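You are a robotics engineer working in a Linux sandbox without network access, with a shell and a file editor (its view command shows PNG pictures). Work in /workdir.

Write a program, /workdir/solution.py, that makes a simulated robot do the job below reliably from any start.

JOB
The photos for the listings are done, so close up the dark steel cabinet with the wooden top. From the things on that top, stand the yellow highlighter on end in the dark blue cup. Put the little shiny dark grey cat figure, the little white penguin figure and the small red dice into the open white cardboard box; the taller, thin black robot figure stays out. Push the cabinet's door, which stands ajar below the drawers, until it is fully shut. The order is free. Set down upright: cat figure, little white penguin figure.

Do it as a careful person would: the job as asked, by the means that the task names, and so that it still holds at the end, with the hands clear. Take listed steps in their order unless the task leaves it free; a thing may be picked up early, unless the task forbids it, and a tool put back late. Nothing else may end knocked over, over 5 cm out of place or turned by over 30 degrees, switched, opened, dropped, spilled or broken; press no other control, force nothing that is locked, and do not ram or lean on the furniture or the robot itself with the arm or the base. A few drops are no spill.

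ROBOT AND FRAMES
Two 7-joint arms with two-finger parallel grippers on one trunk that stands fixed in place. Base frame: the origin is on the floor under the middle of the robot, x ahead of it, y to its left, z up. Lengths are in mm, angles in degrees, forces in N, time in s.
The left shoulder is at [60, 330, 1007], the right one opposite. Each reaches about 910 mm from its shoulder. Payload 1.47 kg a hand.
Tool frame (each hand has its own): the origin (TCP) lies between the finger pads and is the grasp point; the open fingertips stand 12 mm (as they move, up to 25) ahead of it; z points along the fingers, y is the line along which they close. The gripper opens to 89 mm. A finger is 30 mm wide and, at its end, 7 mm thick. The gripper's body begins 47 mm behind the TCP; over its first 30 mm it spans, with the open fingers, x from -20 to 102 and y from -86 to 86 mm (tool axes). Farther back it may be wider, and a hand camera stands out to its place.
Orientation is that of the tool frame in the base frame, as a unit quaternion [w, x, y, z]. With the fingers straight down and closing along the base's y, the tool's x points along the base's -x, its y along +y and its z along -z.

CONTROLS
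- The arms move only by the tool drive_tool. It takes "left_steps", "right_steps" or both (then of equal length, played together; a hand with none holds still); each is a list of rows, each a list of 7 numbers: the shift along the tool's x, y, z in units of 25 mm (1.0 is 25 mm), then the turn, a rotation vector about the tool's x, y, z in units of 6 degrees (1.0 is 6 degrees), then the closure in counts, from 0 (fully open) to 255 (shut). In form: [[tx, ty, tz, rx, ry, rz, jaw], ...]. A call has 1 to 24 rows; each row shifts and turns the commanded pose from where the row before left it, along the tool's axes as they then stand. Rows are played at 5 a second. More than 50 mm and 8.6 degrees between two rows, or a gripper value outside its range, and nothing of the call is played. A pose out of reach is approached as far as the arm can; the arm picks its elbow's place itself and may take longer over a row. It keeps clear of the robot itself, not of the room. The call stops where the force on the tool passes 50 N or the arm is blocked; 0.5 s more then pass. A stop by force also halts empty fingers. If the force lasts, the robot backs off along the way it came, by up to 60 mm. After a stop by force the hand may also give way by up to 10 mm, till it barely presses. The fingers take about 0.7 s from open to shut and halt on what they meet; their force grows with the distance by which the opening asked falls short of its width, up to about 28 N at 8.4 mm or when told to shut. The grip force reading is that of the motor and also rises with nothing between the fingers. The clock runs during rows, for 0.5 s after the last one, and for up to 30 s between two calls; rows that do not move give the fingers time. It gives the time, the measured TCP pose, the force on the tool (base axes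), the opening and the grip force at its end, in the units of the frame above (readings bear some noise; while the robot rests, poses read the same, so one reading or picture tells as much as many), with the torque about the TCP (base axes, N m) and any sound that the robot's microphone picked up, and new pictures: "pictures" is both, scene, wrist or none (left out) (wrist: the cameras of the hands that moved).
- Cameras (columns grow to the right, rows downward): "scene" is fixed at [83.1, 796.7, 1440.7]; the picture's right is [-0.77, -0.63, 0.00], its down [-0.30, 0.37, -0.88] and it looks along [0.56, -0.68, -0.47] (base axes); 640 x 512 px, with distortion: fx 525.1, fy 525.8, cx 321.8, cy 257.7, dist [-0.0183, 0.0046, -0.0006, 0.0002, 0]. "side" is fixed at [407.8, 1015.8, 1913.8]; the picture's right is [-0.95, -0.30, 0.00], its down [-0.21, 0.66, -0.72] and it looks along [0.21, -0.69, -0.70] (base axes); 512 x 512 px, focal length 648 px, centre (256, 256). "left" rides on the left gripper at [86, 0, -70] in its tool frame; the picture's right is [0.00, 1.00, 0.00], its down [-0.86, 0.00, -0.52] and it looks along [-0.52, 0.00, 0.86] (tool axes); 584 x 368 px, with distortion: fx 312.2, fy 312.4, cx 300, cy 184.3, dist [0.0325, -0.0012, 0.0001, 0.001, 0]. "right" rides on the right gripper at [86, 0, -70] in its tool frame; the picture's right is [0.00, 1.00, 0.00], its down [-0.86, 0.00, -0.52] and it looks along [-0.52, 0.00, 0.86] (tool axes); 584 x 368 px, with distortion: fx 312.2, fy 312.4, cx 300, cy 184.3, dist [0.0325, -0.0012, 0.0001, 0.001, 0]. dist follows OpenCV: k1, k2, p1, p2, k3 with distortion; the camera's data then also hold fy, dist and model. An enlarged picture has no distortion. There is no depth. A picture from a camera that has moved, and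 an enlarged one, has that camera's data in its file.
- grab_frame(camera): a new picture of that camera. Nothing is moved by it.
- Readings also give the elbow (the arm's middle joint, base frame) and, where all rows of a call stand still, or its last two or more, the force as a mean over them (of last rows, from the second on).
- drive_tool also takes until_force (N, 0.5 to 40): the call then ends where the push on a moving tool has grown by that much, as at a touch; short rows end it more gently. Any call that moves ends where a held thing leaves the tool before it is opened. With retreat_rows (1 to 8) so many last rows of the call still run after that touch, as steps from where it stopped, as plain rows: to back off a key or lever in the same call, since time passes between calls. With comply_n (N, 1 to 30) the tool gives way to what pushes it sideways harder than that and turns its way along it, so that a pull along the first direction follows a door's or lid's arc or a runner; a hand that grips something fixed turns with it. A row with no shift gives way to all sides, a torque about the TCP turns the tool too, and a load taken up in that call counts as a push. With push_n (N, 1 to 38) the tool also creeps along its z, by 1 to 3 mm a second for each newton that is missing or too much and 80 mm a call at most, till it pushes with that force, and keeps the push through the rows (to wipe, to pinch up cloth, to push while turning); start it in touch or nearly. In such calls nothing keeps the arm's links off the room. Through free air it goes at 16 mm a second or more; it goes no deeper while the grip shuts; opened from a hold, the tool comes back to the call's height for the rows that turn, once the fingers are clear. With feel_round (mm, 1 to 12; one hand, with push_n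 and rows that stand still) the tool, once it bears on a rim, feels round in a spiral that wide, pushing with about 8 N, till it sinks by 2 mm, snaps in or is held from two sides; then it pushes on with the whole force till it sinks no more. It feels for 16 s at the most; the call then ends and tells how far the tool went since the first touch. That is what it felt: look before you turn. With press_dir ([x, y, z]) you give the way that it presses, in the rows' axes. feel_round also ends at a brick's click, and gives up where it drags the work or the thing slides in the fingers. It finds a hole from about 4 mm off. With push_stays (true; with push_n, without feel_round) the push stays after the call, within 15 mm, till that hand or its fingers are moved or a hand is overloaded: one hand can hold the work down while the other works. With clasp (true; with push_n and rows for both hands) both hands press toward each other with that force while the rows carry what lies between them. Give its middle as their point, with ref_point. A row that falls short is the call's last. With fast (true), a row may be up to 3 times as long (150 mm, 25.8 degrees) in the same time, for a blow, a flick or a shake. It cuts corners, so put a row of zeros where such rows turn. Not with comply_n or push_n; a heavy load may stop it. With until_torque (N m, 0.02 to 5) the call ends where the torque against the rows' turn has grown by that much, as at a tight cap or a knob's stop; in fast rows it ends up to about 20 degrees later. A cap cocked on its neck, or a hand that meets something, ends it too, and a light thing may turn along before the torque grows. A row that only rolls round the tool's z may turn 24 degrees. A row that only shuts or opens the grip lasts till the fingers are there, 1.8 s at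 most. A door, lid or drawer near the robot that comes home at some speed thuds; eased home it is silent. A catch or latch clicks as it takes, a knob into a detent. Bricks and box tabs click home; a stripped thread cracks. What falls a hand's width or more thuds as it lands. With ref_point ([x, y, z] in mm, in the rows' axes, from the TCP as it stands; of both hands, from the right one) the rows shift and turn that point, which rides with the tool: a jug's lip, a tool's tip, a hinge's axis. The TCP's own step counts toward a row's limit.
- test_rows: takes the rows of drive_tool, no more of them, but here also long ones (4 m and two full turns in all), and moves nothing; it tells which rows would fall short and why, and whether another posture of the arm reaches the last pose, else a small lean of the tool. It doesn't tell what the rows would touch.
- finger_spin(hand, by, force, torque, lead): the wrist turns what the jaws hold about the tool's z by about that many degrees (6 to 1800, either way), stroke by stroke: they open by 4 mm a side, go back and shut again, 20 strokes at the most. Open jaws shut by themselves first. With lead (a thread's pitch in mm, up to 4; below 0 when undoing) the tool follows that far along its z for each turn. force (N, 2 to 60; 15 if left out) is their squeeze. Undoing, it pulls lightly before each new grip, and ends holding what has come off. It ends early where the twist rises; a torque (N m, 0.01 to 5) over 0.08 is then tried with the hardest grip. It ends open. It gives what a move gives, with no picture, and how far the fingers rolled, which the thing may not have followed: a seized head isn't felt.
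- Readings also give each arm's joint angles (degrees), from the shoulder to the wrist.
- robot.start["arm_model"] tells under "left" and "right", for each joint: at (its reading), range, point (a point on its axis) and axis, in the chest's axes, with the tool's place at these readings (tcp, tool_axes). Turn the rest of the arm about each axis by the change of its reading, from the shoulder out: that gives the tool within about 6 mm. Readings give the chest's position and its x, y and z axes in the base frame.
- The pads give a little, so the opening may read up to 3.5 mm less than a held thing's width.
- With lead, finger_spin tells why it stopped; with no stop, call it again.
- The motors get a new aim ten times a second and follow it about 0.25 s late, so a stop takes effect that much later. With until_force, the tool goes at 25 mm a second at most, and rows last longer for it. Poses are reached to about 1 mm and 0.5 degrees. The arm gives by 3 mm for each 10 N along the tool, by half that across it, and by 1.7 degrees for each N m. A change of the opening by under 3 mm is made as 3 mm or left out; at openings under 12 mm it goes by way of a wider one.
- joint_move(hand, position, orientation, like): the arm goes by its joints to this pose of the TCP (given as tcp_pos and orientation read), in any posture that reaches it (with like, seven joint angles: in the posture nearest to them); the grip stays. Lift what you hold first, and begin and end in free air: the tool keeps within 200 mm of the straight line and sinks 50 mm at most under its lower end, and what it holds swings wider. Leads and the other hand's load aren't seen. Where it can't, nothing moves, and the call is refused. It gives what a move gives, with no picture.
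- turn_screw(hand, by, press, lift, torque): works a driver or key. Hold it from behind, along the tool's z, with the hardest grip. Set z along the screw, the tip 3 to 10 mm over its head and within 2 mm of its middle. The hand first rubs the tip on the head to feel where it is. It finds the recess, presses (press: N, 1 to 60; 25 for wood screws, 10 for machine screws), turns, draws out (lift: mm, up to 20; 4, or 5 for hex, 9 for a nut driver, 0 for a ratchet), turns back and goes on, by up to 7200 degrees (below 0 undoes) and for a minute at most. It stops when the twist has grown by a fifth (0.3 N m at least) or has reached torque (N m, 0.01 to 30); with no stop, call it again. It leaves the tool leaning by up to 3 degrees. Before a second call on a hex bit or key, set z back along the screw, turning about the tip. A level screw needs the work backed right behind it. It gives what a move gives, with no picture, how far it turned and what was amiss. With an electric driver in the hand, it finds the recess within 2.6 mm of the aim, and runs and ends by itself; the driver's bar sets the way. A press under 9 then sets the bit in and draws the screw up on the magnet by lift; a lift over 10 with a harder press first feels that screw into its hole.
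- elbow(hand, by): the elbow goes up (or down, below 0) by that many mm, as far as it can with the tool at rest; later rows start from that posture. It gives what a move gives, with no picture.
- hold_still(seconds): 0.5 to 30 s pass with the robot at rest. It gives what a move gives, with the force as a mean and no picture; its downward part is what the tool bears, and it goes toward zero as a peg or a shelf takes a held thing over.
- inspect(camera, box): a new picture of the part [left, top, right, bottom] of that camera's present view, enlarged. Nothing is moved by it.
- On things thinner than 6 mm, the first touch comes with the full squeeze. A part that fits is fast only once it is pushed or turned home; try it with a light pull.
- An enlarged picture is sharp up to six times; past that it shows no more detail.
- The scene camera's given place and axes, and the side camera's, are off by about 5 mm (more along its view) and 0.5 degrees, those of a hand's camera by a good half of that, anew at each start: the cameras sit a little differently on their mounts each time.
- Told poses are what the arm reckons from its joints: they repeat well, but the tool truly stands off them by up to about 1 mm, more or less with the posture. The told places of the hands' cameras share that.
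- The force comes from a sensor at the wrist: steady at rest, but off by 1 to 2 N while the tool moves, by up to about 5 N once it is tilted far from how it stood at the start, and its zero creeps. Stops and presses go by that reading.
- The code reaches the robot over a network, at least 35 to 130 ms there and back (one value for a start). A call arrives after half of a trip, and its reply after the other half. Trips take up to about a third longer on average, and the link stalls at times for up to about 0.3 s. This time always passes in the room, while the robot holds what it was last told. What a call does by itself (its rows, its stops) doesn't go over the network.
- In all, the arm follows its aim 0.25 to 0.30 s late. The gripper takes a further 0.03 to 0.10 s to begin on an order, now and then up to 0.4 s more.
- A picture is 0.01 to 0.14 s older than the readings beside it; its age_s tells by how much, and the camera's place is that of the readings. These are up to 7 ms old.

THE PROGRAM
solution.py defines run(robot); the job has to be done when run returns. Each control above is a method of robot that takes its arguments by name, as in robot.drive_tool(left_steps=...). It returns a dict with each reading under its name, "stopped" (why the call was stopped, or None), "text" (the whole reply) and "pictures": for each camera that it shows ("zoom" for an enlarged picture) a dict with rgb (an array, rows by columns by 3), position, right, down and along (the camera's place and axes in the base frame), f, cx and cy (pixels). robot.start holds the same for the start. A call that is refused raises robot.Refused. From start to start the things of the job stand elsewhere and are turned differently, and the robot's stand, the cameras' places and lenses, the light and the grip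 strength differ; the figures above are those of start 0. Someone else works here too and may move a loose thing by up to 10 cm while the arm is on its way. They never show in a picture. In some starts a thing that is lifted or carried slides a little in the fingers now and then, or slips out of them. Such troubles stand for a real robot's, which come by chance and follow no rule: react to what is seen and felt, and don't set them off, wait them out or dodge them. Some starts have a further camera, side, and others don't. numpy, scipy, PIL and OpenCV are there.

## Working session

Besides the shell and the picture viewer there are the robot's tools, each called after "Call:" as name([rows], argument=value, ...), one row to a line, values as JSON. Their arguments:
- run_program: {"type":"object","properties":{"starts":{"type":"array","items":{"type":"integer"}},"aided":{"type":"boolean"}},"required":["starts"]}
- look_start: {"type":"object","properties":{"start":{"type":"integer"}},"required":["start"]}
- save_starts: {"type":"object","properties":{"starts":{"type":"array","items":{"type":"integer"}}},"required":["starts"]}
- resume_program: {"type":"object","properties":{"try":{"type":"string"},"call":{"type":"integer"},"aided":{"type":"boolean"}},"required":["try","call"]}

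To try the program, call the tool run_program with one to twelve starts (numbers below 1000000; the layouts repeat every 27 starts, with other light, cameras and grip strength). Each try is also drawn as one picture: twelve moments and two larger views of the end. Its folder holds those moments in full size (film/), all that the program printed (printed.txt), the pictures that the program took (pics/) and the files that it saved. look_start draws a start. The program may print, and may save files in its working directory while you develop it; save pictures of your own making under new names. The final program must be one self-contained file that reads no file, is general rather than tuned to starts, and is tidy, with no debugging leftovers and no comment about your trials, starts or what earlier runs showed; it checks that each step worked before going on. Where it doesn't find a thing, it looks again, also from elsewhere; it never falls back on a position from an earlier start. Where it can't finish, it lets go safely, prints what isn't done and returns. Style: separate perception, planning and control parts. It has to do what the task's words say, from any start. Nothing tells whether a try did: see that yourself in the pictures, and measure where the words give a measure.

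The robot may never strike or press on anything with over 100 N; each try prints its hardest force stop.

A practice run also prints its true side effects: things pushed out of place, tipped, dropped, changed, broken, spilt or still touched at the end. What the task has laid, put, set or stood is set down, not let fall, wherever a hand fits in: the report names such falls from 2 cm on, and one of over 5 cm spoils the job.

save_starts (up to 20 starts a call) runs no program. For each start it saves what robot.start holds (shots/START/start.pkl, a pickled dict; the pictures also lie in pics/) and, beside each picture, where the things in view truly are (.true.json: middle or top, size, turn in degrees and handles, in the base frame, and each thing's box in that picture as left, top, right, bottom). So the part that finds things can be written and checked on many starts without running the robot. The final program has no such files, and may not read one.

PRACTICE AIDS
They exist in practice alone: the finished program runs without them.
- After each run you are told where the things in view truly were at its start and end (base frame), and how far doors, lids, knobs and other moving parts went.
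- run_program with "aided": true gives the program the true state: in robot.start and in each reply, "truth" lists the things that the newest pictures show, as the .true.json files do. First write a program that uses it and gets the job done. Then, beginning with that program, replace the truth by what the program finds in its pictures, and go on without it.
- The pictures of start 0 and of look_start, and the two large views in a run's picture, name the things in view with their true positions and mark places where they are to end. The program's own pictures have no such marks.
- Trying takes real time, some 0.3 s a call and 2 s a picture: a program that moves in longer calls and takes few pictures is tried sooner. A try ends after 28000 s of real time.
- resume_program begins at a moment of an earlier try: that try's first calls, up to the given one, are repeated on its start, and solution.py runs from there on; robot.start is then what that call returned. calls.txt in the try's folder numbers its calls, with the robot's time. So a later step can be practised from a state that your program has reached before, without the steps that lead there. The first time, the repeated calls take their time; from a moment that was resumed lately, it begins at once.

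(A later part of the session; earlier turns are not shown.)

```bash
    """Stances at each of the resting poses, and the pose's index for each stance."""
    alike = [look_alikes(name, pose, slack=False)[0] for pose in rests]
    poses, owner = np.concatenate(alike), np.repeat(np.arange(len(rests)), [len(a) for a in alike])
    found = stances(space, name, poses, np.zeros(len(poses)), grips, SHAPES[name].take_opening, TOP, rise_by(75), owner, tries=2)
    index = {pose.tobytes(): i for pose, i in zip(poses, owner)}
    return found, np.array([index[pose.tobytes()] for pose in found.thing], int)


def cheapest(found, count, rows=None, row_count=1):
    """Least cost of the stances for each row and grip."""
    cost = np.full((row_count, count), np.inf)
    np.minimum.at(cost, (np.zeros(len(found.cost), int) if rows is None else rows, found.grip), found.cost)
    return cost


def plan_move(world, name):
    """The next pick and place on the cheapest way to the thing's goal, by way of rests on the top if need be."""
    grips, grip_costs = grips_for(name)
    spaces = [Space(world.with_idle_arms_parked(hand), hand, without=(name,)) for hand in HANDS]
    take = [takes(world, space, name, world.things[name], grips) for space in spaces]
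    first = np.concatenate([cheapest(t, len(grips))[0] for t in take]) + np.tile(grip_costs, 2)
    if not np.isfinite(first).any():
        return None
    put = [goal_puts(world, space, name, grips) for space in spaces]
    last = np.concatenate([cheapest(p, len(grips))[0] for p in put])
    total, rest = first + last, None
    if total.min() > RELAY_COST + last.min() + 0.5:
        rests = resting_poses(world, name, lying=name == PEN or not is_upright(world.things[name]))
        if rests:
            table = [top_puts(space, name, rests, grips) for space in spaces]
            at_rest = np.concatenate([cheapest(t, len(grips), rows, len(rests)) for t, rows in table], 1)
            onward = last
            for _ in range(2):
                from_rest = (at_rest + np.tile(grip_costs, 2) + onward).min(1)
                via = at_rest + from_rest[:, None] + RELAY_COST
                onward = np.minimum(last, via.min(0))
            if (first + onward).min() < total.min():
                total = first + onward
                rest = via[:, total.argmin()].argmin()
    if not np.isfinite(total.min()):
        return None
    side, grip = divmod(total.argmin(), len(grips))
    ways = select(take[side], take[side].grip == grip)
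    return Move(HANDS[side], grips[grip], ways, None if rest is None else rests[rest], rest is None, total.min())


E
cat > src/20_world.py <<'E'
class World:
    """What the robot believes: the cabinet's frame, the door's angle, the things' poses, its own postures."""

    def __init__(self, cabinet):
        self.cabinet, self.door_angle, self.things, self.postures = cabinet, 0.0, {}, {}

    def with_idle_arms_parked(self, busy):
        world = copy(self)
        world.postures = {hand: q if hand == busy else PARKED[hand] for hand, q in self.postures.items()}
        return world


PARKED = {"left": np.radians([75, -35, 0, 55, 0, 90, 0.0]), "right": np.radians([-50, -35, 0, 55, 0, 90, 0.0])}
E
sed -i 's/^from itertools import permutations, product/from copy import copy\nfrom itertools import permutations, product/; s/^from scipy.spatial.transform import Rotation/from scipy.sparse.csgraph import dijkstra\n&/' src/10_models.py
cat > build.py <<'E'
import sys,glob
mode=sys.argv[1] if len(sys.argv)>1 else ''
s=''.join(open(f).read() for f in sorted(glob.glob('/workdir/src/*.py')))
open('/workdir/sol.py','w').write(s)
if mode=='lib': sys.exit()
for m in sys.argv[1:]: s+=open(f'/workdir/x_{m}.py').read()
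open('/workdir/solution.py','w').write(s)
E
cat > off.py <<'E'
import dev,time,sys
from sol import *
np.set_printoptions(precision=1,suppress=True,linewidth=170)
NAMES={CAT:'little cat figure',PENGUIN:'little penguin figure',DICE:'dice',PEN:'highlighter',CUP:'pen cup',BOX:'open white box'}
def world(s):
    p,R,a=dev.frame(s);th=dev.truth(s);d=dev.load(s)
    w=World(shift(*p)@turn('z',a));w.door_angle=25
    for n,k in NAMES.items():
        t=th.get(k) or th[{'pen cup':'brush cup','open white box':'open box'}[k]];c=t.get('centre',t.get('top'))
        w.things[n]=lying_pose(n,c[0],c[1],t['yaw']+180) if n==PEN else shift(c[0],c[1],TOP)@turn('z',t['yaw'])
    w.things[ROBOT_FIGURE]=w.cabinet@shift(291,330,TOP)
    for h in HANDS: w.postures[h]=np.radians(READING_ZERO+READING_SIGN[h]*np.array(d[h+'_joint angles']))
    return w
def desc(T):
    z=T[:3,2];return f"tilt{np.degrees(np.arccos(-z[2]))*np.sign(T[2,0]+1e-9):4.0f} az{heading(z if norm(z[:2])>.01 else T[:3,0]):5.0f}"
if __name__=='__main__':
  for s in [int(a) for a in sys.argv[1:]] or range(27):
    w=world(s);print('==',s)
    for n in (CAT,PENGUIN,DICE,PEN):
        t=time.time();m=plan_move(w,n)
        if m is None: print('   ',n,'NONE');continue
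        print('   ',n[:3],m.hand,'final' if m.final else 'relay',f'cost {m.cost:.1f} take {m.take.cost[0]:.1f}',desc(m.take.tool[0]),'tcp',(m.take.tool[0][2,3]-TOP).round(),f'{time.time()-t:.1f}s')
E
python3 build.py lib; timeout 550 python3 off.py 0 1 6 13 15 24 25
```

```text
== 0
    cat left final cost 1.5 take 0.0 tilt  45 az  -78 tcp 48.0 0.5s
    pen left final cost 1.9 take 0.0 tilt  45 az  -49 tcp 48.0 0.5s
    dic left final cost 4.0 take 0.4 tilt  45 az   81 tcp 31.0 0.2s
    hig left final cost 2.2 take 0.0 tilt  60 az  -96 tcp 28.0 0.9s
== 1
    cat left final cost 2.3 take 0.0 tilt  45 az    5 tcp 48.0 0.5s
    pen left final cost 2.8 take 0.1 tilt  45 az  -38 tcp 48.0 0.4s
    dic left final cost 4.3 take 0.0 tilt  45 az  -79 tcp 31.0 0.2s
    hig left final cost 2.5 take 0.4 tilt  60 az   27 tcp 28.0 1.1s
== 6
    cat right final cost 1.5 take 0.0 tilt  45 az  -43 tcp 48.0 0.8s
    pen left final cost 1.2 take 0.5 tilt  45 az  -42 tcp 38.0 0.8s
    dic left final cost 0.4 take 0.0 tilt  35 az  -55 tcp 31.0 0.3s
    highlighter NONE
== 13
    cat right relay cost 5.6 take 0.0 tilt  35 az  -50 tcp 34.0 0.7s
    pen left final cost 2.8 take 0.0 tilt  45 az  -21 tcp 48.0 0.5s
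    dic left final cost 4.5 take 0.2 tilt  45 az   59 tcp 31.0 0.2s
    hig left final cost 2.4 take 0.0 tilt  60 az  -41 tcp 28.0 0.8s
== 15
    cat right final cost 0.6 take 0.0 tilt  35 az   -6 tcp 41.0 0.9s
    pen right final cost 0.6 take 0.0 tilt  35 az  -10 tcp 34.0 0.8s
    dic right final cost 0.7 take 0.1 tilt  35 az    2 tcp 31.0 0.4s
    hig right relay cost 5.1 take 0.0 tilt  60 az  -23 tcp 28.0 1.5s
== 24
    cat left final cost 1.0 take 0.0 tilt  45 az  -89 tcp 48.0 0.7s
    pen left final cost 2.3 take 0.9 tilt  45 az -104 tcp 48.0 0.5s
    dic left final cost 1.5 take 0.0 tilt  35 az   24 tcp 31.0 0.3s
    highlighter NONE
== 25
    cat left final cost 0.0 take 0.0 tilt  15 az   15 tcp 33.0 1.6s
    pen left final cost 0.9 take 0.1 tilt  25 az   76 tcp 44.0 1.6s
    dic left final cost 0.1 take 0.0 tilt  25 az   51 tcp 31.0 0.9s
    hig left final cost 5.5 take 2.6 tilt  60 az   72 tcp 28.0 1.0s
```

```bash
cd /workdir && ls && cat build.py && cat off.py && cat dev.py
```

```text
build.py
dev.py
kin0.py
mont.py
off.py
pics
probe_lib.py
runs
shots
sol.py
solution.py
src
start0
t1.py
t2.py
t3.py
t4.py
t5.py
t6.py
t7.py
tab.py
v
import sys,glob
mode=sys.argv[1] if len(sys.argv)>1 else ''
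s=''.join(open(f).read() for f in sorted(glob.glob('/workdir/src/*.py')))
open('/workdir/sol.py','w').write(s)
if mode=='lib': sys.exit()
for m in sys.argv[1:]: s+=open(f'/workdir/x_{m}.py').read()
open('/workdir/solution.py','w').write(s)
import dev,time,sys
from sol import *
np.set_printoptions(precision=1,suppress=True,linewidth=170)
NAMES={CAT:'little cat figure',PENGUIN:'little penguin figure',DICE:'dice',PEN:'highlighter',CUP:'pen cup',BOX:'open white box'}
def world(s):
    p,R,a=dev.frame(s);th=dev.truth(s);d=dev.load(s)
    w=World(shift(*p)@turn('z',a));w.door_angle=25
    for n,k in NAMES.items():
        t=th.get(k) or th[{'pen cup':'brush cup','open white box':'open box'}[k]];c=t.get('centre',t.get('top'))
        w.things[n]=lying_pose(n,c[0],c[1],t['yaw']+180) if n==PEN else shift(c[0],c[1],TOP)@turn('z',t['yaw'])
    w.things[ROBOT_FIGURE]=w.cabinet@shift(291,330,TOP)
    for h in HANDS: w.postures[h]=np.radians(READING_ZERO+READING_SIGN[h]*np.array(d[h+'_joint angles']))
    return w
def desc(T):
    z=T[:3,2];return f"tilt{np.degrees(np.arccos(-z[2]))*np.sign(T[2,0]+1e-9):4.0f} az{heading(z if norm(z[:2])>.01 else T[:3,0]):5.0f}"
if __name__=='__main__':
  for s in [int(a) for a in sys.argv[1:]] or range(27):
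    w=world(s);print('==',s)
    for n in (CAT,PENGUIN,DICE,PEN):
        t=time.time();m=plan_move(w,n)
        if m is None: print('   ',n,'NONE');continue
        print('   ',n[:3],m.hand,'final' if m.final else 'relay',f'cost {m.cost:.1f} take {m.take.cost[0]:.1f}',desc(m.take.tool[0]),'tcp',(m.take.tool[0][2,3]-TOP).round(),f'{time.time()-t:.1f}s')
"""development helpers (not part of the solution)"""
import json,glob,pickle,numpy as np,cv2
from PIL import Image,ImageDraw
def load(s): return pickle.load(open(f'/workdir/shots/{s}/start.pkl','rb'))
def truth(s):
    th={}
    for k in (s%27,s%27+27,s):
        for f in glob.glob(f'/workdir/shots/{k}/pics/*.true.json'):
            for t in json.load(open(f))['things']: th[t['name']]=t
    return th
def frame(s):
    t=truth(s)['second cabinet door']; p=np.array(t['pivot'],float); h=np.array(t['handles'][0])-p
    a=np.degrees(np.arctan2(h[1],h[0])-np.arctan2(-518,-274)); a=round(a/5)*5
    c,sn=np.cos(np.radians(a)),np.sin(np.radians(a))
    return p,np.array([[c,-sn,0],[sn,c,0],[0,0,1]]),a
def proj(p,P):
    P=np.asarray(P,float)-p['position']
    z=P@p['along']; x=P@p['right']/z; y=P@p['down']/z
    if 'dist' in p and p['dist'] is not None:
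        k1,k2,p1,p2,k3=p['dist']; r=x*x+y*y; g=1+k1*r+k2*r*r+k3*r**3
        x,y=x*g+2*p1*x*y+p2*(r+2*x*x), y*g+p1*(r+2*y*y)+2*p2*x*y
    return np.stack([p['f']*x+p['cx'],p.get('fy',p['f'])*y+p['cy']],-1),z
def ray(p,uv):
    uv=np.asarray(uv,float).reshape(-1,1,2)
    K=np.array([[p['f'],0,p['cx']],[0,p.get('fy',p['f']),p['cy']],[0,0,1]])
    n=cv2.undistortPoints(uv,K,np.array(p.get('dist',np.zeros(5)),float)).reshape(-1,2)
    d=n[:,:1]*p['right']+n[:,1:]*p['down']+p['along']
    return d/np.linalg.norm(d,axis=1,keepdims=True)
def warp(p,P):
    uv,z=proj(p,P); uv=uv.astype(np.float32); uv[z<=0]=-10
    return cv2.remap(p['rgb'],uv[...,0],uv[...,1],cv2.INTER_LINEAR)
def montage(ims,n,path):
    w=max(i.shape[1] for i in ims);h=max(i.shape[0] for i in ims)
    M=np.zeros((h*((len(ims)+n-1)//n),w*n,3),np.uint8)
    for i,im in enumerate(ims): M[h*(i//n):h*(i//n)+im.shape[0],w*(i%n):w*(i%n)+im.shape[1]]=im
    Image.fromarray(M).save(path)
```

```bash
cd /workdir && cat src/10_models.py src/20_world.py
```

```text
"""Clear the cabinet's top into the cup and the box, and push the cabinet's door shut.

Parts: models (sizes of the furniture, the things and the robot), perception (pictures to poses),
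planning (grasps, set-downs and free paths), control (robot calls) and the job itself.
Lengths are in mm, poses are 4x4 matrices in the base frame, joint angles are in radians.
"""
from collections import namedtuple
from copy import copy
from itertools import permutations, product

import cv2
import numpy as np
from scipy.optimize import least_squares
from scipy.sparse.csgraph import dijkstra
from scipy.spatial.transform import Rotation

# ======================================================================================
# MODELS
# ======================================================================================

HANDS = ("left", "right")
UP = np.array([0.0, 0.0, 1.0])


class Setback(Exception):
    """A step did not work out; the job looks again and plans anew."""


def shift(x=0.0, y=0.0, z=0.0):
    """Translation(s) as pose matrices; the arguments broadcast."""
    xyz = np.stack(np.broadcast_arrays(x, y, z), -1)
    pose = np.tile(np.eye(4), xyz.shape[:-1] + (1, 1))
    pose[..., :3, 3] = xyz
    return pose


def turn(axis, degrees):
    """Rotation(s) about the axis 'x', 'y' or 'z' as pose matrices."""
    angle = np.radians(degrees)
    i, j = {"x": (1, 2), "y": (2, 0), "z": (0, 1)}[axis]
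    pose = np.tile(np.eye(4), np.shape(angle) + (1, 1))
    pose[..., i, i] = pose[..., j, j] = np.cos(angle)
    pose[..., j, i], pose[..., i, j] = np.sin(angle), -np.sin(angle)
    return pose


def leaning(tilt):
    """Tool pointing down and leaning toward +x by `tilt` degrees, its camera on the +x side."""
    return turn("y", -np.asarray(tilt, float)) @ turn("x", 180)


def apply(pose, points):
    return np.asarray(points, float) @ pose[:3, :3].T + pose[:3, 3]


def moved(pose, offset):
    pose = pose.copy()
    pose[..., :3, 3] += offset
    return pose


def heading(vector):
    return np.degrees(np.arctan2(vector[..., 1], vector[..., 0]))


def norm(vectors):
    return np.linalg.norm(vectors, axis=-1)


def grid(*axes):
    """All combinations of the axes' values, one flat array per axis."""
    return [a.ravel() for a in np.meshgrid(*axes, indexing="ij")]


def beads(start, end, radius, gap):
    """A row of spheres (x, y, z, radius) at most `gap` apart."""
    count = int(np.ceil(norm(np.subtract(end, start)) / gap)) + 1
    return np.c_[np.linspace(start, end, count), np.full(count, radius)]


def placed(pose, spheres):
    return np.c_[apply(pose, spheres[:, :3]), spheres[:, 3]]


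# ---- Furniture, in the cabinet's frame: origin under the door's hinge, x inward, y to the left.
TOP = 930.0
TOP_FRONT, TOP_BACK, TOP_RIGHT, TOP_LEFT = -3.0, 455.0, -305.0, 695.0
DOOR_WIDTH, DOOR_THICKNESS, DOOR_BOTTOM, DOOR_TOP = 627.0, 20.0, 165.0, 600.0
CARCASS = ((-5, -1300, 0), (TOP_BACK, 700, TOP))
FIXTURES = (
    ((-66, -1000, 920), (TOP_BACK, TOP_RIGHT + 2, 1610)),   # light tent
    ((TOP_BACK, -1500, 0), (600, 1500, 2500)),              # wall
    ((412, -65, TOP), (TOP_BACK, 25, 1105)),                # socket, plug and hanging cord
    ((-38, -325, 640), (0, -105, 850)),                     # drawer handles
    ((-38, 200, 640), (0, 445, 850)),                       # drawer handles of the left neighbour
    ((-38, 35, 300), (0, 75, 490)),                         # its door handle
    ((-150, -1300, 600), (0, -630, 900)),                   # open drawers of the right neighbour
    ((-900, -1500, 0), (0, -700, 720)),                     # boxes on the floor
)
CORD = ((445, -28), (405, -45), (365, -78), (335, -118), (316, -160), (325, -198), (341, -235), (346, -275), (341, -303))

# ---- Things. Their frames have z along their axis and the origin at their foot.
CAT, PENGUIN, DICE, PEN = "cat figure", "penguin figure", "dice", "highlighter"
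CUP, BOX, ROBOT_FIGURE = "cup", "box", "robot figure"
FIGURES = (CAT, PENGUIN)
BOX_HALF, BOX_HEIGHT, BOX_WALL, BOX_FLOOR = (85.0, 60.0), 60.0, 2.5, 3.0
CUP_FOOT_RADIUS, CUP_RIM_RADIUS, CUP_HEIGHT, CUP_WALL, CUP_FLOOR = 35.0, 40.0, 110.0, 3.5, 4.0

# length along the axis, height of the axis when lying, jaw opening to take it and to let it go,
# and spheres that stand in for it as an obstacle
Shape = namedtuple("Shape", "length lying_height take_opening release_opening spheres")
SHAPES = {
    CAT: Shape(50, 9.0, 46, 32, np.array([(0, 0, 10, 12.0), (0, 0, 24, 9), (0, 0, 40, 11)])),
    PENGUIN: Shape(39, 8.5, 46, 34, np.array([(0, 0, 11, 12.5), (0, 0, 20, 10), (0, 0, 31, 9)])),
    DICE: Shape(19, 9.5, 46, 31, np.array([(0, 0, 9.5, 14.0)])),
    PEN: Shape(99, 7.5, 42, 28, np.r_[beads((0, 0, 9), (0, 0, 24), 12, 8), beads((0, 0, 34), (0, 0, 92), 7.5, 8)]),
    ROBOT_FIGURE: Shape(75, 8.0, 0, 0, beads((0, 0, 12), (0, 0, 62), 19, 17)),
}

# ---- Robot: stand, joint chain (modified DH: twist sign, length, offset) and link shapes.
STAND = (((-135, -465, 690), (175, 465, 740)), ((-100, -100, 0), (100, 100, 690)), ((-140, -35, 740), (-70, 35, 1900)))
SHOULDER = {"left": np.array([60.0, 330.0, 1007.0]), "right": np.array([60.0, -330.0, 1007.0])}
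CHAIN = ((0, 0, 0), (-1, 0, 0), (1, 0, 293), (1, 52.5, 0), (1, 77.5, 342.5), (1, 0, 0), (-1, 76, 97))
FLANGE_TO_TCP = 149.8
JOINT_LOW = np.radians([-168, -108, -168, 14, -168, -70, -168])
JOINT_HIGH = np.radians([168, 108, 168, 145, 168, 160, 168])
READING_SIGN = {"left": np.array([-1, 1, -1, -1, -1, 1, -1]), "right": np.array([1, 1, 1, -1, 1, 1, 1])}
READING_ZERO = np.array([0, 0, 0, 180.0, 0, 0, 0])
LINKS = (  # link, capsule ends and radius for the right arm; the left arm is its mirror image
    (0, (0, 0, -200), (0, 0, 0), 50), (0, (0, 0, 0), (0, 80, 0), 50),
    (1, (0, 0, 80), (0, -60, 80), 50), (1, (0, -60, 80), (0, -150, 0), 50),
    (2, (0, 0, -140), (20, 0, -10), 50), (2, (52.5, 0, 0), (52.5, -78, 0), 47),
    (3, (0, 0, 78), (77.5, -80, 74), 47), (3, (77.5, -80, 74), (77.5, -90, 0), 48),
    (4, (0, 0, -230), (0, 0, -150), 43), (4, (0, 0, -150), (0, 52, -60), 39), (4, (0, 52, -60), (0, 52, 0), 41),
    (5, (0, 0, -30), (0, 0, 30), 42), (5, (0, 0, 0), (76, 0, 0), 42),
)
PAD_HALF_WIDTH, PAD_LENGTH, PAD_THICKNESS, FULL_OPENING = 16.0, 40.0, 7.0, 89.0


def link_spheres(hand):
    """The link that carries each sphere of the arm, and the spheres in their links' frames."""
    rows = [(link, beads(a, b, radius, 40)) for link, a, b, radius in LINKS]
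    owner = np.concatenate([np.full(len(s), link) for link, s in rows])
    spheres = np.concatenate([s for _, s in rows])
    if hand == "left":
        spheres[np.arange(len(owner)), np.where(owner % 2, 2, 1)] *= -1
    return owner, spheres


def fingertip(opening):
    """How far the fingertips stand ahead of the TCP."""
    return 25.3 - 55 + np.sqrt(55 ** 2 - (opening / 2 - 9) ** 2)


def both_fingers(spheres):
    return np.r_[spheres, spheres * (1, -1, 1, 1)]


def pad_spheres(opening):
    tip, y = fingertip(opening), opening / 2 + PAD_THICKNESS / 2
    rows = [beads((x, y, tip - 3.5), (x, y, tip - PAD_LENGTH + 3.5), 3.5, 6) for x in np.linspace(-12.5, 12.5, 5)]
    return both_fingers(np.concatenate(rows))


def housing_spheres(opening):
    """Close-fitting spheres for all of the gripper but its pads."""
    tip, half = fingertip(opening), opening / 2
    joint = np.array([0, half + 11, tip - 45])
    corner = (0, np.interp(opening, (0, 19, 54, 89), (47, 55, 69, 80)), np.interp(opening, (0, 19, 54, 89), (-42, -44, -53, -65)))
    finger = [beads((x, half + 9.5, tip - 13), (x, half + 9.5, tip - 40), 4.5, 7) for x in (-4, 4)]
    finger += [beads(joint + (x, 0, 0), (x, 22, -52), 6, 8) for x in (-9, 0, 9)]
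    finger += [beads(joint, corner, 7.5, 8), beads(corner, (0, 45, -78), 7.5, 9)]
    body = []
    for z, back, front in ((-56, -11, 20), (-69, -13, 21), (-83, -15, 22), (-98, -18, 23)):
        outline = [(back, -42, z), (back, 42, z), (front, 42, z), (front, -42, z)]
        body += [beads(a, b, 10, 14)[1:] for a, b in zip(outline, outline[1:] + outline[:1])]
    body += [beads((4, -28, -56), (4, 28, -56), 10, 14), beads((0, -20, -122), (0, 20, -122), 35, 14)]
    body += [beads((0, 0, -155), (0, 0, -250), 41, 24), [(0, 42, -160, 13)]]
    body += [beads((x, -13, z), (x, 13, z), 5, 9) for x, z in product((-51, -38), (-85, -99, -114))]
    body += [beads((35, 0, -120), (83, 0, -90), 7, 9), [(90.5, 0, -82, 20)]]
    return np.concatenate([both_fingers(np.concatenate(finger))] + body)


def hull_spheres(opening):
    """A few generous spheres that enclose the whole gripper."""
    tip, half = fingertip(opening), opening / 2
    finger = [(x, half + 5, tip - z, 14) for x, z in product((-8, 8), (9, 26))]
    finger += [(0, half + 11, tip - 48, 22), (0, 44 + 0.3 * opening, -45 - 0.2 * opening, 21),
               (4, 32, -72, 36), (2, 22, -115, 41)]
    body = [(4, 0, -72, 36), (-42, 0, -99, 29), (60, 0, -105, 20), (90.5, 0, -82, 22),
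            (0, 5, -160, 50), (0, 0, -205, 45), (0, 0, -250, 44)]
    return np.r_[both_fingers(np.array(finger)), body]


class World:
    """What the robot believes: the cabinet's frame, the door's angle, the things' poses, its own postures."""

    def __init__(self, cabinet):
        self.cabinet, self.door_angle, self.things, self.postures = cabinet, 0.0, {}, {}

    def with_idle_arms_parked(self, busy):
        world = copy(self)
        world.postures = {hand: q if hand == busy else PARKED[hand] for hand, q in self.postures.items()}
        return world


PARKED = {"left": np.radians([75, -35, 0, 55, 0, 90, 0.0]), "right": np.radians([-50, -35, 0, 55, 0, 90, 0.0])}
```

```bash
cd /workdir && cat src/30_planning.py src/32_paths.py
```

```text
# ======================================================================================
# PLANNING
# ======================================================================================

# ---- Kinematics, for whole batches of postures at once.

def link_frames(hand, q):
    """Axes and origin (x, y, z, o) of each link for postures q of shape (n, 7)."""
    x, y, z = (np.tile(axis, (len(q), 1)) for axis in np.eye(3))
    origin, frames = np.tile(SHOULDER[hand], (len(q), 1)), []
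    cosines, sines = np.cos(q.T)[..., None], np.sin(q.T)[..., None]
    for (twist, length, offset), c, s in zip(CHAIN, cosines, sines):
        if twist:
            y, z = twist * z, -twist * y
        origin = origin + length * x + offset * z
        x, y = c * x + s * y, c * y - s * x
        frames.append((x, y, z, origin))
    return np.array(frames).transpose(2, 0, 3, 1)


def tool_poses(frames):
    poses = np.tile(np.eye(4), (len(frames), 1, 1))
    poses[:, :3] = frames[:, 6]
    return moved(poses, FLANGE_TO_TCP * poses[:, :3, 2])


def tool_at(hand, q):
    return tool_poses(link_frames(hand, q[None]))[0]


def solve_postures(hand, targets, q, rounds=30):
    """Least joint motion from q to the target poses, as the arm's own controller does it.

    Returns the postures and which of them reach their target inside the joint limits.
    """
    q, lever = q.copy(), 250.0
    todo, reached = np.arange(len(q)), np.zeros(len(q), bool)
    for _ in range(rounds):
        frames = link_frames(hand, q[todo])
        poses = tool_poses(frames)
        twist = Rotation.from_matrix(targets[todo, :3, :3] @ poses[:, :3, :3].transpose(0, 2, 1)).as_rotvec()
        error = np.c_[(targets[todo, :3, 3] - poses[:, :3, 3]) / lever, twist]
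        reached[todo] = norm(error) < 5e-4
        keep = ~reached[todo]
        todo, frames, poses, error = todo[keep], frames[keep], poses[keep], error[keep]
        if not len(todo):
            break
        axes, arms = frames[..., 2], (poses[:, None, :3, 3] - frames[..., 3]) / lever
        columns = np.concatenate([np.cross(axes, arms), axes], -1)
        damping = (1e-5 + 0.02 * norm(error) ** 2)[:, None, None] * np.eye(6)
        step = (columns @ np.linalg.solve(columns.transpose(0, 2, 1) @ columns + damping, error[..., None]))[..., 0]
        q[todo] += step / np.maximum(1, np.abs(step).max(1, keepdims=True) / 0.4)
        q[todo, 3] = np.minimum(q[todo, 3], JOINT_HIGH[3] + 0.05)
    return q, reached & within_limits(q)


def within_limits(q):
    return np.all((q > JOINT_LOW) & (q < JOINT_HIGH), -1)


def wrapped(angles):
    return (angles + np.pi) % (2 * np.pi) - np.pi


def fresh_postures(hand, targets, swivel):
    """Elbow-up postures for the targets, the elbow swung sideways by about `swivel` degrees."""
    wrist = targets[:, :3, 3] - 247 * targets[:, :3, 2] - SHOULDER[hand]
    q = np.tile(np.radians([0, 0, swivel, 70, 0, 50, 0.0]), (len(targets), 1))
    q[:, 0] = np.arctan2(wrist[:, 1], wrist[:, 0]) - 0.8 * np.radians(swivel)
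    q[:, 1] = np.radians(15) - np.arctan2(wrist[:, 2] - 100, norm(wrist[:, :2]))
    poses = tool_poses(link_frames(hand, q))
    relative = poses[:, :3, :3].transpose(0, 2, 1) @ targets[:, :3, :3]
    q[:, 6] = np.arctan2(relative[:, 1, 0] - relative[:, 0, 1], relative[:, 0, 0] + relative[:, 1, 1])
    q, _ = solve_postures(hand, targets, q)
    return solve_postures(hand, targets, wrapped(q), 1)


def wrist_distance(hand, targets):
    """Least distance of the wrist from the shoulder at these tool poses."""
    hub = targets[:, :3, 3] - 247 * targets[:, :3, 2] - SHOULDER[hand]
    along = np.sum(hub * targets[:, :3, 2], 1)
    return np.hypot(along, np.sqrt(np.maximum(norm(hub) ** 2 - along ** 2, 0)) - 76)


def blend(start, end, fractions):
    """Poses on the straight way from start to end."""
    fractions = np.asarray(fractions)[:, None]
    twist = Rotation.from_matrix(start[:3, :3].T @ end[:3, :3]).as_rotvec()
    poses = shift(*(start[:3, 3] + fractions * (end[:3, 3] - start[:3, 3])).T)
    poses[:, :3, :3] = start[:3, :3] @ Rotation.from_rotvec(fractions * twist).as_matrix()
    return poses


def pose_gap(a, b):
    """Distance and angle (degrees) between two poses."""
    return norm(a[:3, 3] - b[:3, 3]), np.degrees(Rotation.from_matrix(a[:3, :3].T @ b[:3, :3]).magnitude())


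# ---- Obstacles: functions that give the distance of points (3, ...) from them.

def in_frame(frame, points):
    """Coordinates of points in an upright frame."""
    (c, s), (ox, oy, oz) = frame[:2, 0].tolist(), frame[:3, 3].tolist()
    x, y = points[0] - ox, points[1] - oy
    return c * x + s * y, c * y - s * x, points[2] - oz


def block(frame, low, high):
    def distance(points):
        return np.sqrt(sum(np.maximum(np.abs(v - (a + b) / 2) - (b - a) / 2, 0) ** 2
                           for v, a, b in zip(in_frame(frame, points), low, high)))
    return distance


def box_walls(frame):
    def distance(points):
        x, y, z = in_frame(frame, points)
        x, y = np.abs(x) - (BOX_HALF[0] - BOX_WALL / 2), np.abs(y) - (BOX_HALF[1] - BOX_WALL / 2)
        aside = np.hypot(np.maximum(x, 0), np.maximum(y, 0)) - np.minimum(np.maximum(x, y), 0)
        return np.hypot(np.maximum(aside - BOX_WALL / 2, 0), np.maximum(z - BOX_HEIGHT, 0))
    return distance


def cup_wall(frame):
    def distance(points):
        x, y, z = in_frame(frame, points)
        radius = CUP_FOOT_RADIUS + (CUP_RIM_RADIUS - CUP_FOOT_RADIUS) * np.minimum(z / CUP_HEIGHT, 1) - CUP_WALL / 2
        return np.hypot(np.maximum(np.abs(np.hypot(x, y) - radius) - CUP_WALL / 2, 0), np.maximum(z - CUP_HEIGHT, 0))
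    return distance


def balls(spheres):
    spheres = spheres.tolist()

    def distance(points):
        nearest = np.inf
        for x, y, z, r in spheres:
            nearest = np.minimum(nearest, np.sqrt((points[0] - x) ** 2 + (points[1] - y) ** 2 + (points[2] - z) ** 2) - r)
        return nearest
    return distance


def door_blocks(cabinet, angle):
    frame = cabinet @ turn("z", -angle)
    return [block(frame, (0, -DOOR_WIDTH, DOOR_BOTTOM), (DOOR_THICKNESS, 0, DOOR_TOP)),
            block(frame, (-40, -600, 310), (0, -570, 480))]


def carried(poses, spheres):
    """Centres (3, n, m) of spheres that ride with each of the poses."""
    centres = poses[:, :3, :3].astype(np.float32) @ spheres[:, :3].T.astype(np.float32)
    return (centres + poses[:, :3, 3:].astype(np.float32)).transpose(1, 0, 2)


def least_gap(obstacles, centres, radii):
    gap = np.full(centres.shape[1], 1e3)
    for obstacle in obstacles:
        gap = np.minimum(gap, (obstacle(centres) - radii.astype(np.float32)).min(1))
    return gap


def shortfall(value, wanted, least):
    """Cost that grows from 0 at `wanted` to 1 at `least`, and is infinite beyond it."""
    lack = np.maximum((wanted - value) / (wanted - least), 0)
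    return np.where(lack > 1, np.inf, lack ** 2)


class Space:
    """The room as one arm has to mind it."""

    ARMS = {hand: link_spheres(hand) for hand in HANDS}

    def __init__(self, world, hand, without=(), door=True):
        self.hand, self.cabinet = hand, world.cabinet
        other = HANDS[1 - HANDS.index(hand)]
        frames = link_frames(other, world.postures[other][None])
        partner = np.r_[np.c_[self.arm_centres(other, frames)[:, 0].T, self.ARMS[other][1][:, 3]],
                        placed(tool_poses(frames)[0], hull_spheres(FULL_OPENING))]
        self.partner = balls(partner + (0, 0, 0, 20))
        self.stand = [block(np.eye(4), *corners) for corners in STAND]
        self.carcass = block(world.cabinet, *CARCASS)
        self.obstacles = [block(world.cabinet, *corners) for corners in FIXTURES]
        cord = np.concatenate([beads((*a, TOP + 4), (*b, TOP + 4), 7, 25) for a, b in zip(CORD, CORD[1:])])
        self.obstacles.append(balls(placed(world.cabinet, cord)))
        if door:
            self.obstacles += door_blocks(world.cabinet, world.door_angle)
        for name, pose in world.things.items():
            if name not in without:
                self.obstacles.append(box_walls(pose) if name == BOX else cup_wall(pose) if name == CUP
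                                      else balls(placed(pose, SHAPES[name].spheres)))

    @classmethod
    def arm_centres(cls, hand, frames):
        owner, spheres = cls.ARMS[hand]
        centres = np.einsum("nmij,mj->inm", frames[:, owner], np.c_[spheres[:, :3], np.ones(len(owner))])
        return centres.astype(np.float32)

    def gripper_gap(self, poses, opening, obstacles=None, enough=14.0):
        """Clearance of the gripper, exact where it is under `enough`."""
        hull, fine = hull_spheres(opening), np.r_[pad_spheres(opening), housing_spheres(opening)]
        centres, gap = carried(poses, hull), np.full(len(poses), enough)
        for obstacle in self.obstacles if obstacles is None else obstacles:
            near = np.flatnonzero((least_gap([obstacle], centres, hull[:, 3]) < gap) & (gap > 0))
            for part in np.array_split(near, len(near) // 1000 + 1):
                gap[part] = np.minimum(gap[part], least_gap([obstacle], carried(poses[part], fine), fine[:, 3]))
        return gap

    def arm_gap(self, q):
        """Clearance of the arm from the room, the other arm and itself."""
        frames, (owner, spheres) = link_frames(self.hand, q), self.ARMS[self.hand]
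        centres, radii, hull = self.arm_centres(self.hand, frames), spheres[:, 3], hull_spheres(60)
        hand = carried(tool_poses(frames), hull)
        free = owner > 0
        gap = least_gap(self.obstacles + self.stand + [self.carcass, self.partner], centres[..., free], radii[free])
        gap = np.minimum(gap, least_gap(self.stand + [self.partner], hand, hull[:, 3]))
        for inner, outer, outer_radii, slack in ((owner < 3, hand, hull[:, 3], 0),
                                                 (owner < 2, centres[..., owner > 3], radii[owner > 3], 5),
                                                 (owner == 4, hand[..., :-3], hull[:-3, 3], 10)):
            apart = np.sqrt(np.sum((centres[..., inner, None] - outer[:, :, None]) ** 2, 0))
            gap = np.minimum(gap, (apart - radii[inner, None] - outer_radii).min((1, 2)) + slack)
        return gap

    def travel_gap(self, q, opening, load=None):
        """Clearance of the whole arm, with what it holds (spheres in the tool's frame)."""
        poses, obstacles = tool_poses(link_frames(self.hand, q)), self.obstacles + [self.carcass]
        gap = np.minimum(self.arm_gap(q), self.gripper_gap(poses, opening, obstacles, 30.0))
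        if load is not None:
            centres = carried(poses, load)
            gap = np.minimum(gap, least_gap(obstacles + [self.partner], centres, load[:, 3]))
        return gap

    def postures(self, *stages):
        """Postures that follow each row of tool poses through the stages. Returns cost, first and last posture."""
        count = len(stages[0])
        cost, first, last = np.full(count, np.inf), np.zeros((count, 7)), np.zeros((count, 7))
        for swivel in (0, 35, -35, 70, -70):
            todo = np.flatnonzero(cost > 0.3 + abs(swivel) / 100)
            if not len(todo):
                break
            start, ok = fresh_postures(self.hand, stages[0][todo], swivel)
            todo, start = todo[ok], start[ok]
            q, worst = start, np.zeros(len(todo))
            for stage in stages if len(todo) else ():
                q, ok = solve_postures(self.hand, stage[todo], q, 12)
                margin = np.degrees(np.minimum(q - JOINT_LOW, JOINT_HIGH - q)[:, [0, 1, 2, 4, 5, 6]].min(1))
                here = 2 * shortfall(self.arm_gap(q), 35, 10) + shortfall(margin, 20, 3)
                worst = np.maximum(worst, np.where(ok, here, np.inf))
            worst += abs(swivel) / 200
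            better = worst < cost[todo]
            cost[todo[better]], first[todo[better]], last[todo[better]] = worst[better], start[better], q[better]
        return cost, first, last


# ---- Free paths in joint space.

JOINT_SWEEP = np.array([700, 700, 500, 500, 250, 280, 110.0])  # mm that a radian of each joint may move the hand


def between(a, b, step=12.0):
    return np.linspace(a, b, int(norm((b - a) * JOINT_SWEEP) / step) + 2)


def free_path(space, start, goal, opening, load=None):
    """Postures whose straight connections lead from start to goal with room to spare, or None.

    A load is kept low over the top, so that it would not fall far.
    """
    ends = np.array([start, goal])
    end_gaps = space.travel_gap(ends, opening, load)
    end_spots = apply(np.linalg.inv(space.cabinet), tool_poses(link_frames(space.hand, ends))[:, :3, 3])

    def is_free(q, room, headroom):
        from_ends = norm((q[:, None] - ends) * JOINT_SWEEP)
        needed = np.minimum(room, (np.minimum(end_gaps, room) - 1.5 + 0.04 * from_ends).min(1))
        free = space.travel_gap(q, opening, load) > needed
        if load is not None:
            spots = apply(np.linalg.inv(space.cabinet), tool_poses(link_frames(space.hand, q))[:, :3, 3])
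            free &= (spots[:, 0] > min(end_spots[:, 0].min() - 8, 50)) & (spots[:, 2] < end_spots[:, 2].max() + headroom)
        return free

    random = np.random.default_rng(0)
    for room, headroom in ((22, 60), (14, 120), (9, 300)):
        def leg_is_free(a, b):
            q = between(a, b)
            return is_free(q[::6], room, headroom).all() and is_free(q, room, headroom).all()

        if leg_is_free(start, goal):
            return [start, goal]
        stops = np.concatenate([raised_postures(space.hand, start, goal), scattered_postures(random, start, goal)])
        stops = stops[is_free(stops, room, headroom)]
        path = shortest_route(np.r_[ends, stops], leg_is_free)
        if path is not None:
            return path
    return None


def raised_postures(hand, start, goal):
    """Stops above and around the straight way of the tool."""
    fractions, dx, dy, dz = grid(np.linspace(0, 1, 5), (-60, 0, 60), (-60, 0, 60), (0, 45, 110))
    targets = moved(blend(tool_at(hand, start), tool_at(hand, goal), fractions), np.c_[dx, dy, dz])
    q, ok = solve_postures(hand, targets, start + fractions[:, None] * (goal - start))
    return q[ok]


def scattered_postures(random, start, goal, count=500):
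    spread = random.uniform(0.05, 0.7, (count, 1)) * random.normal(size=(count, 7))
    q = start + random.uniform(0, 1, (count, 1)) * (goal - start) + spread
    return q[within_limits(q)]


def shortest_route(stops, leg_is_free, most_checks=250):
    """Shortest way from stop 0 to stop 1; legs are only checked once they lie on it."""
    length = norm((stops[:, None] - stops) * JOINT_SWEEP)
    cost, checked = length + length ** 2 / 2000 + 40, set()
    while len(checked) < most_checks:
        _, before = dijkstra(np.where(np.isfinite(cost), cost, 0), indices=0, return_predecessors=True)
        if before[1] < 0:
            return None
        route = [1]
        while route[0]:
            route.insert(0, before[route[0]])
        for leg in zip(route, route[1:]):
            if leg not in checked:
                checked.add(leg)
                if not leg_is_free(*stops[list(leg)]):
                    cost[leg] = cost[leg[::-1]] = np.inf
                    break
        else:
            return list(stops[route])
    return None
```

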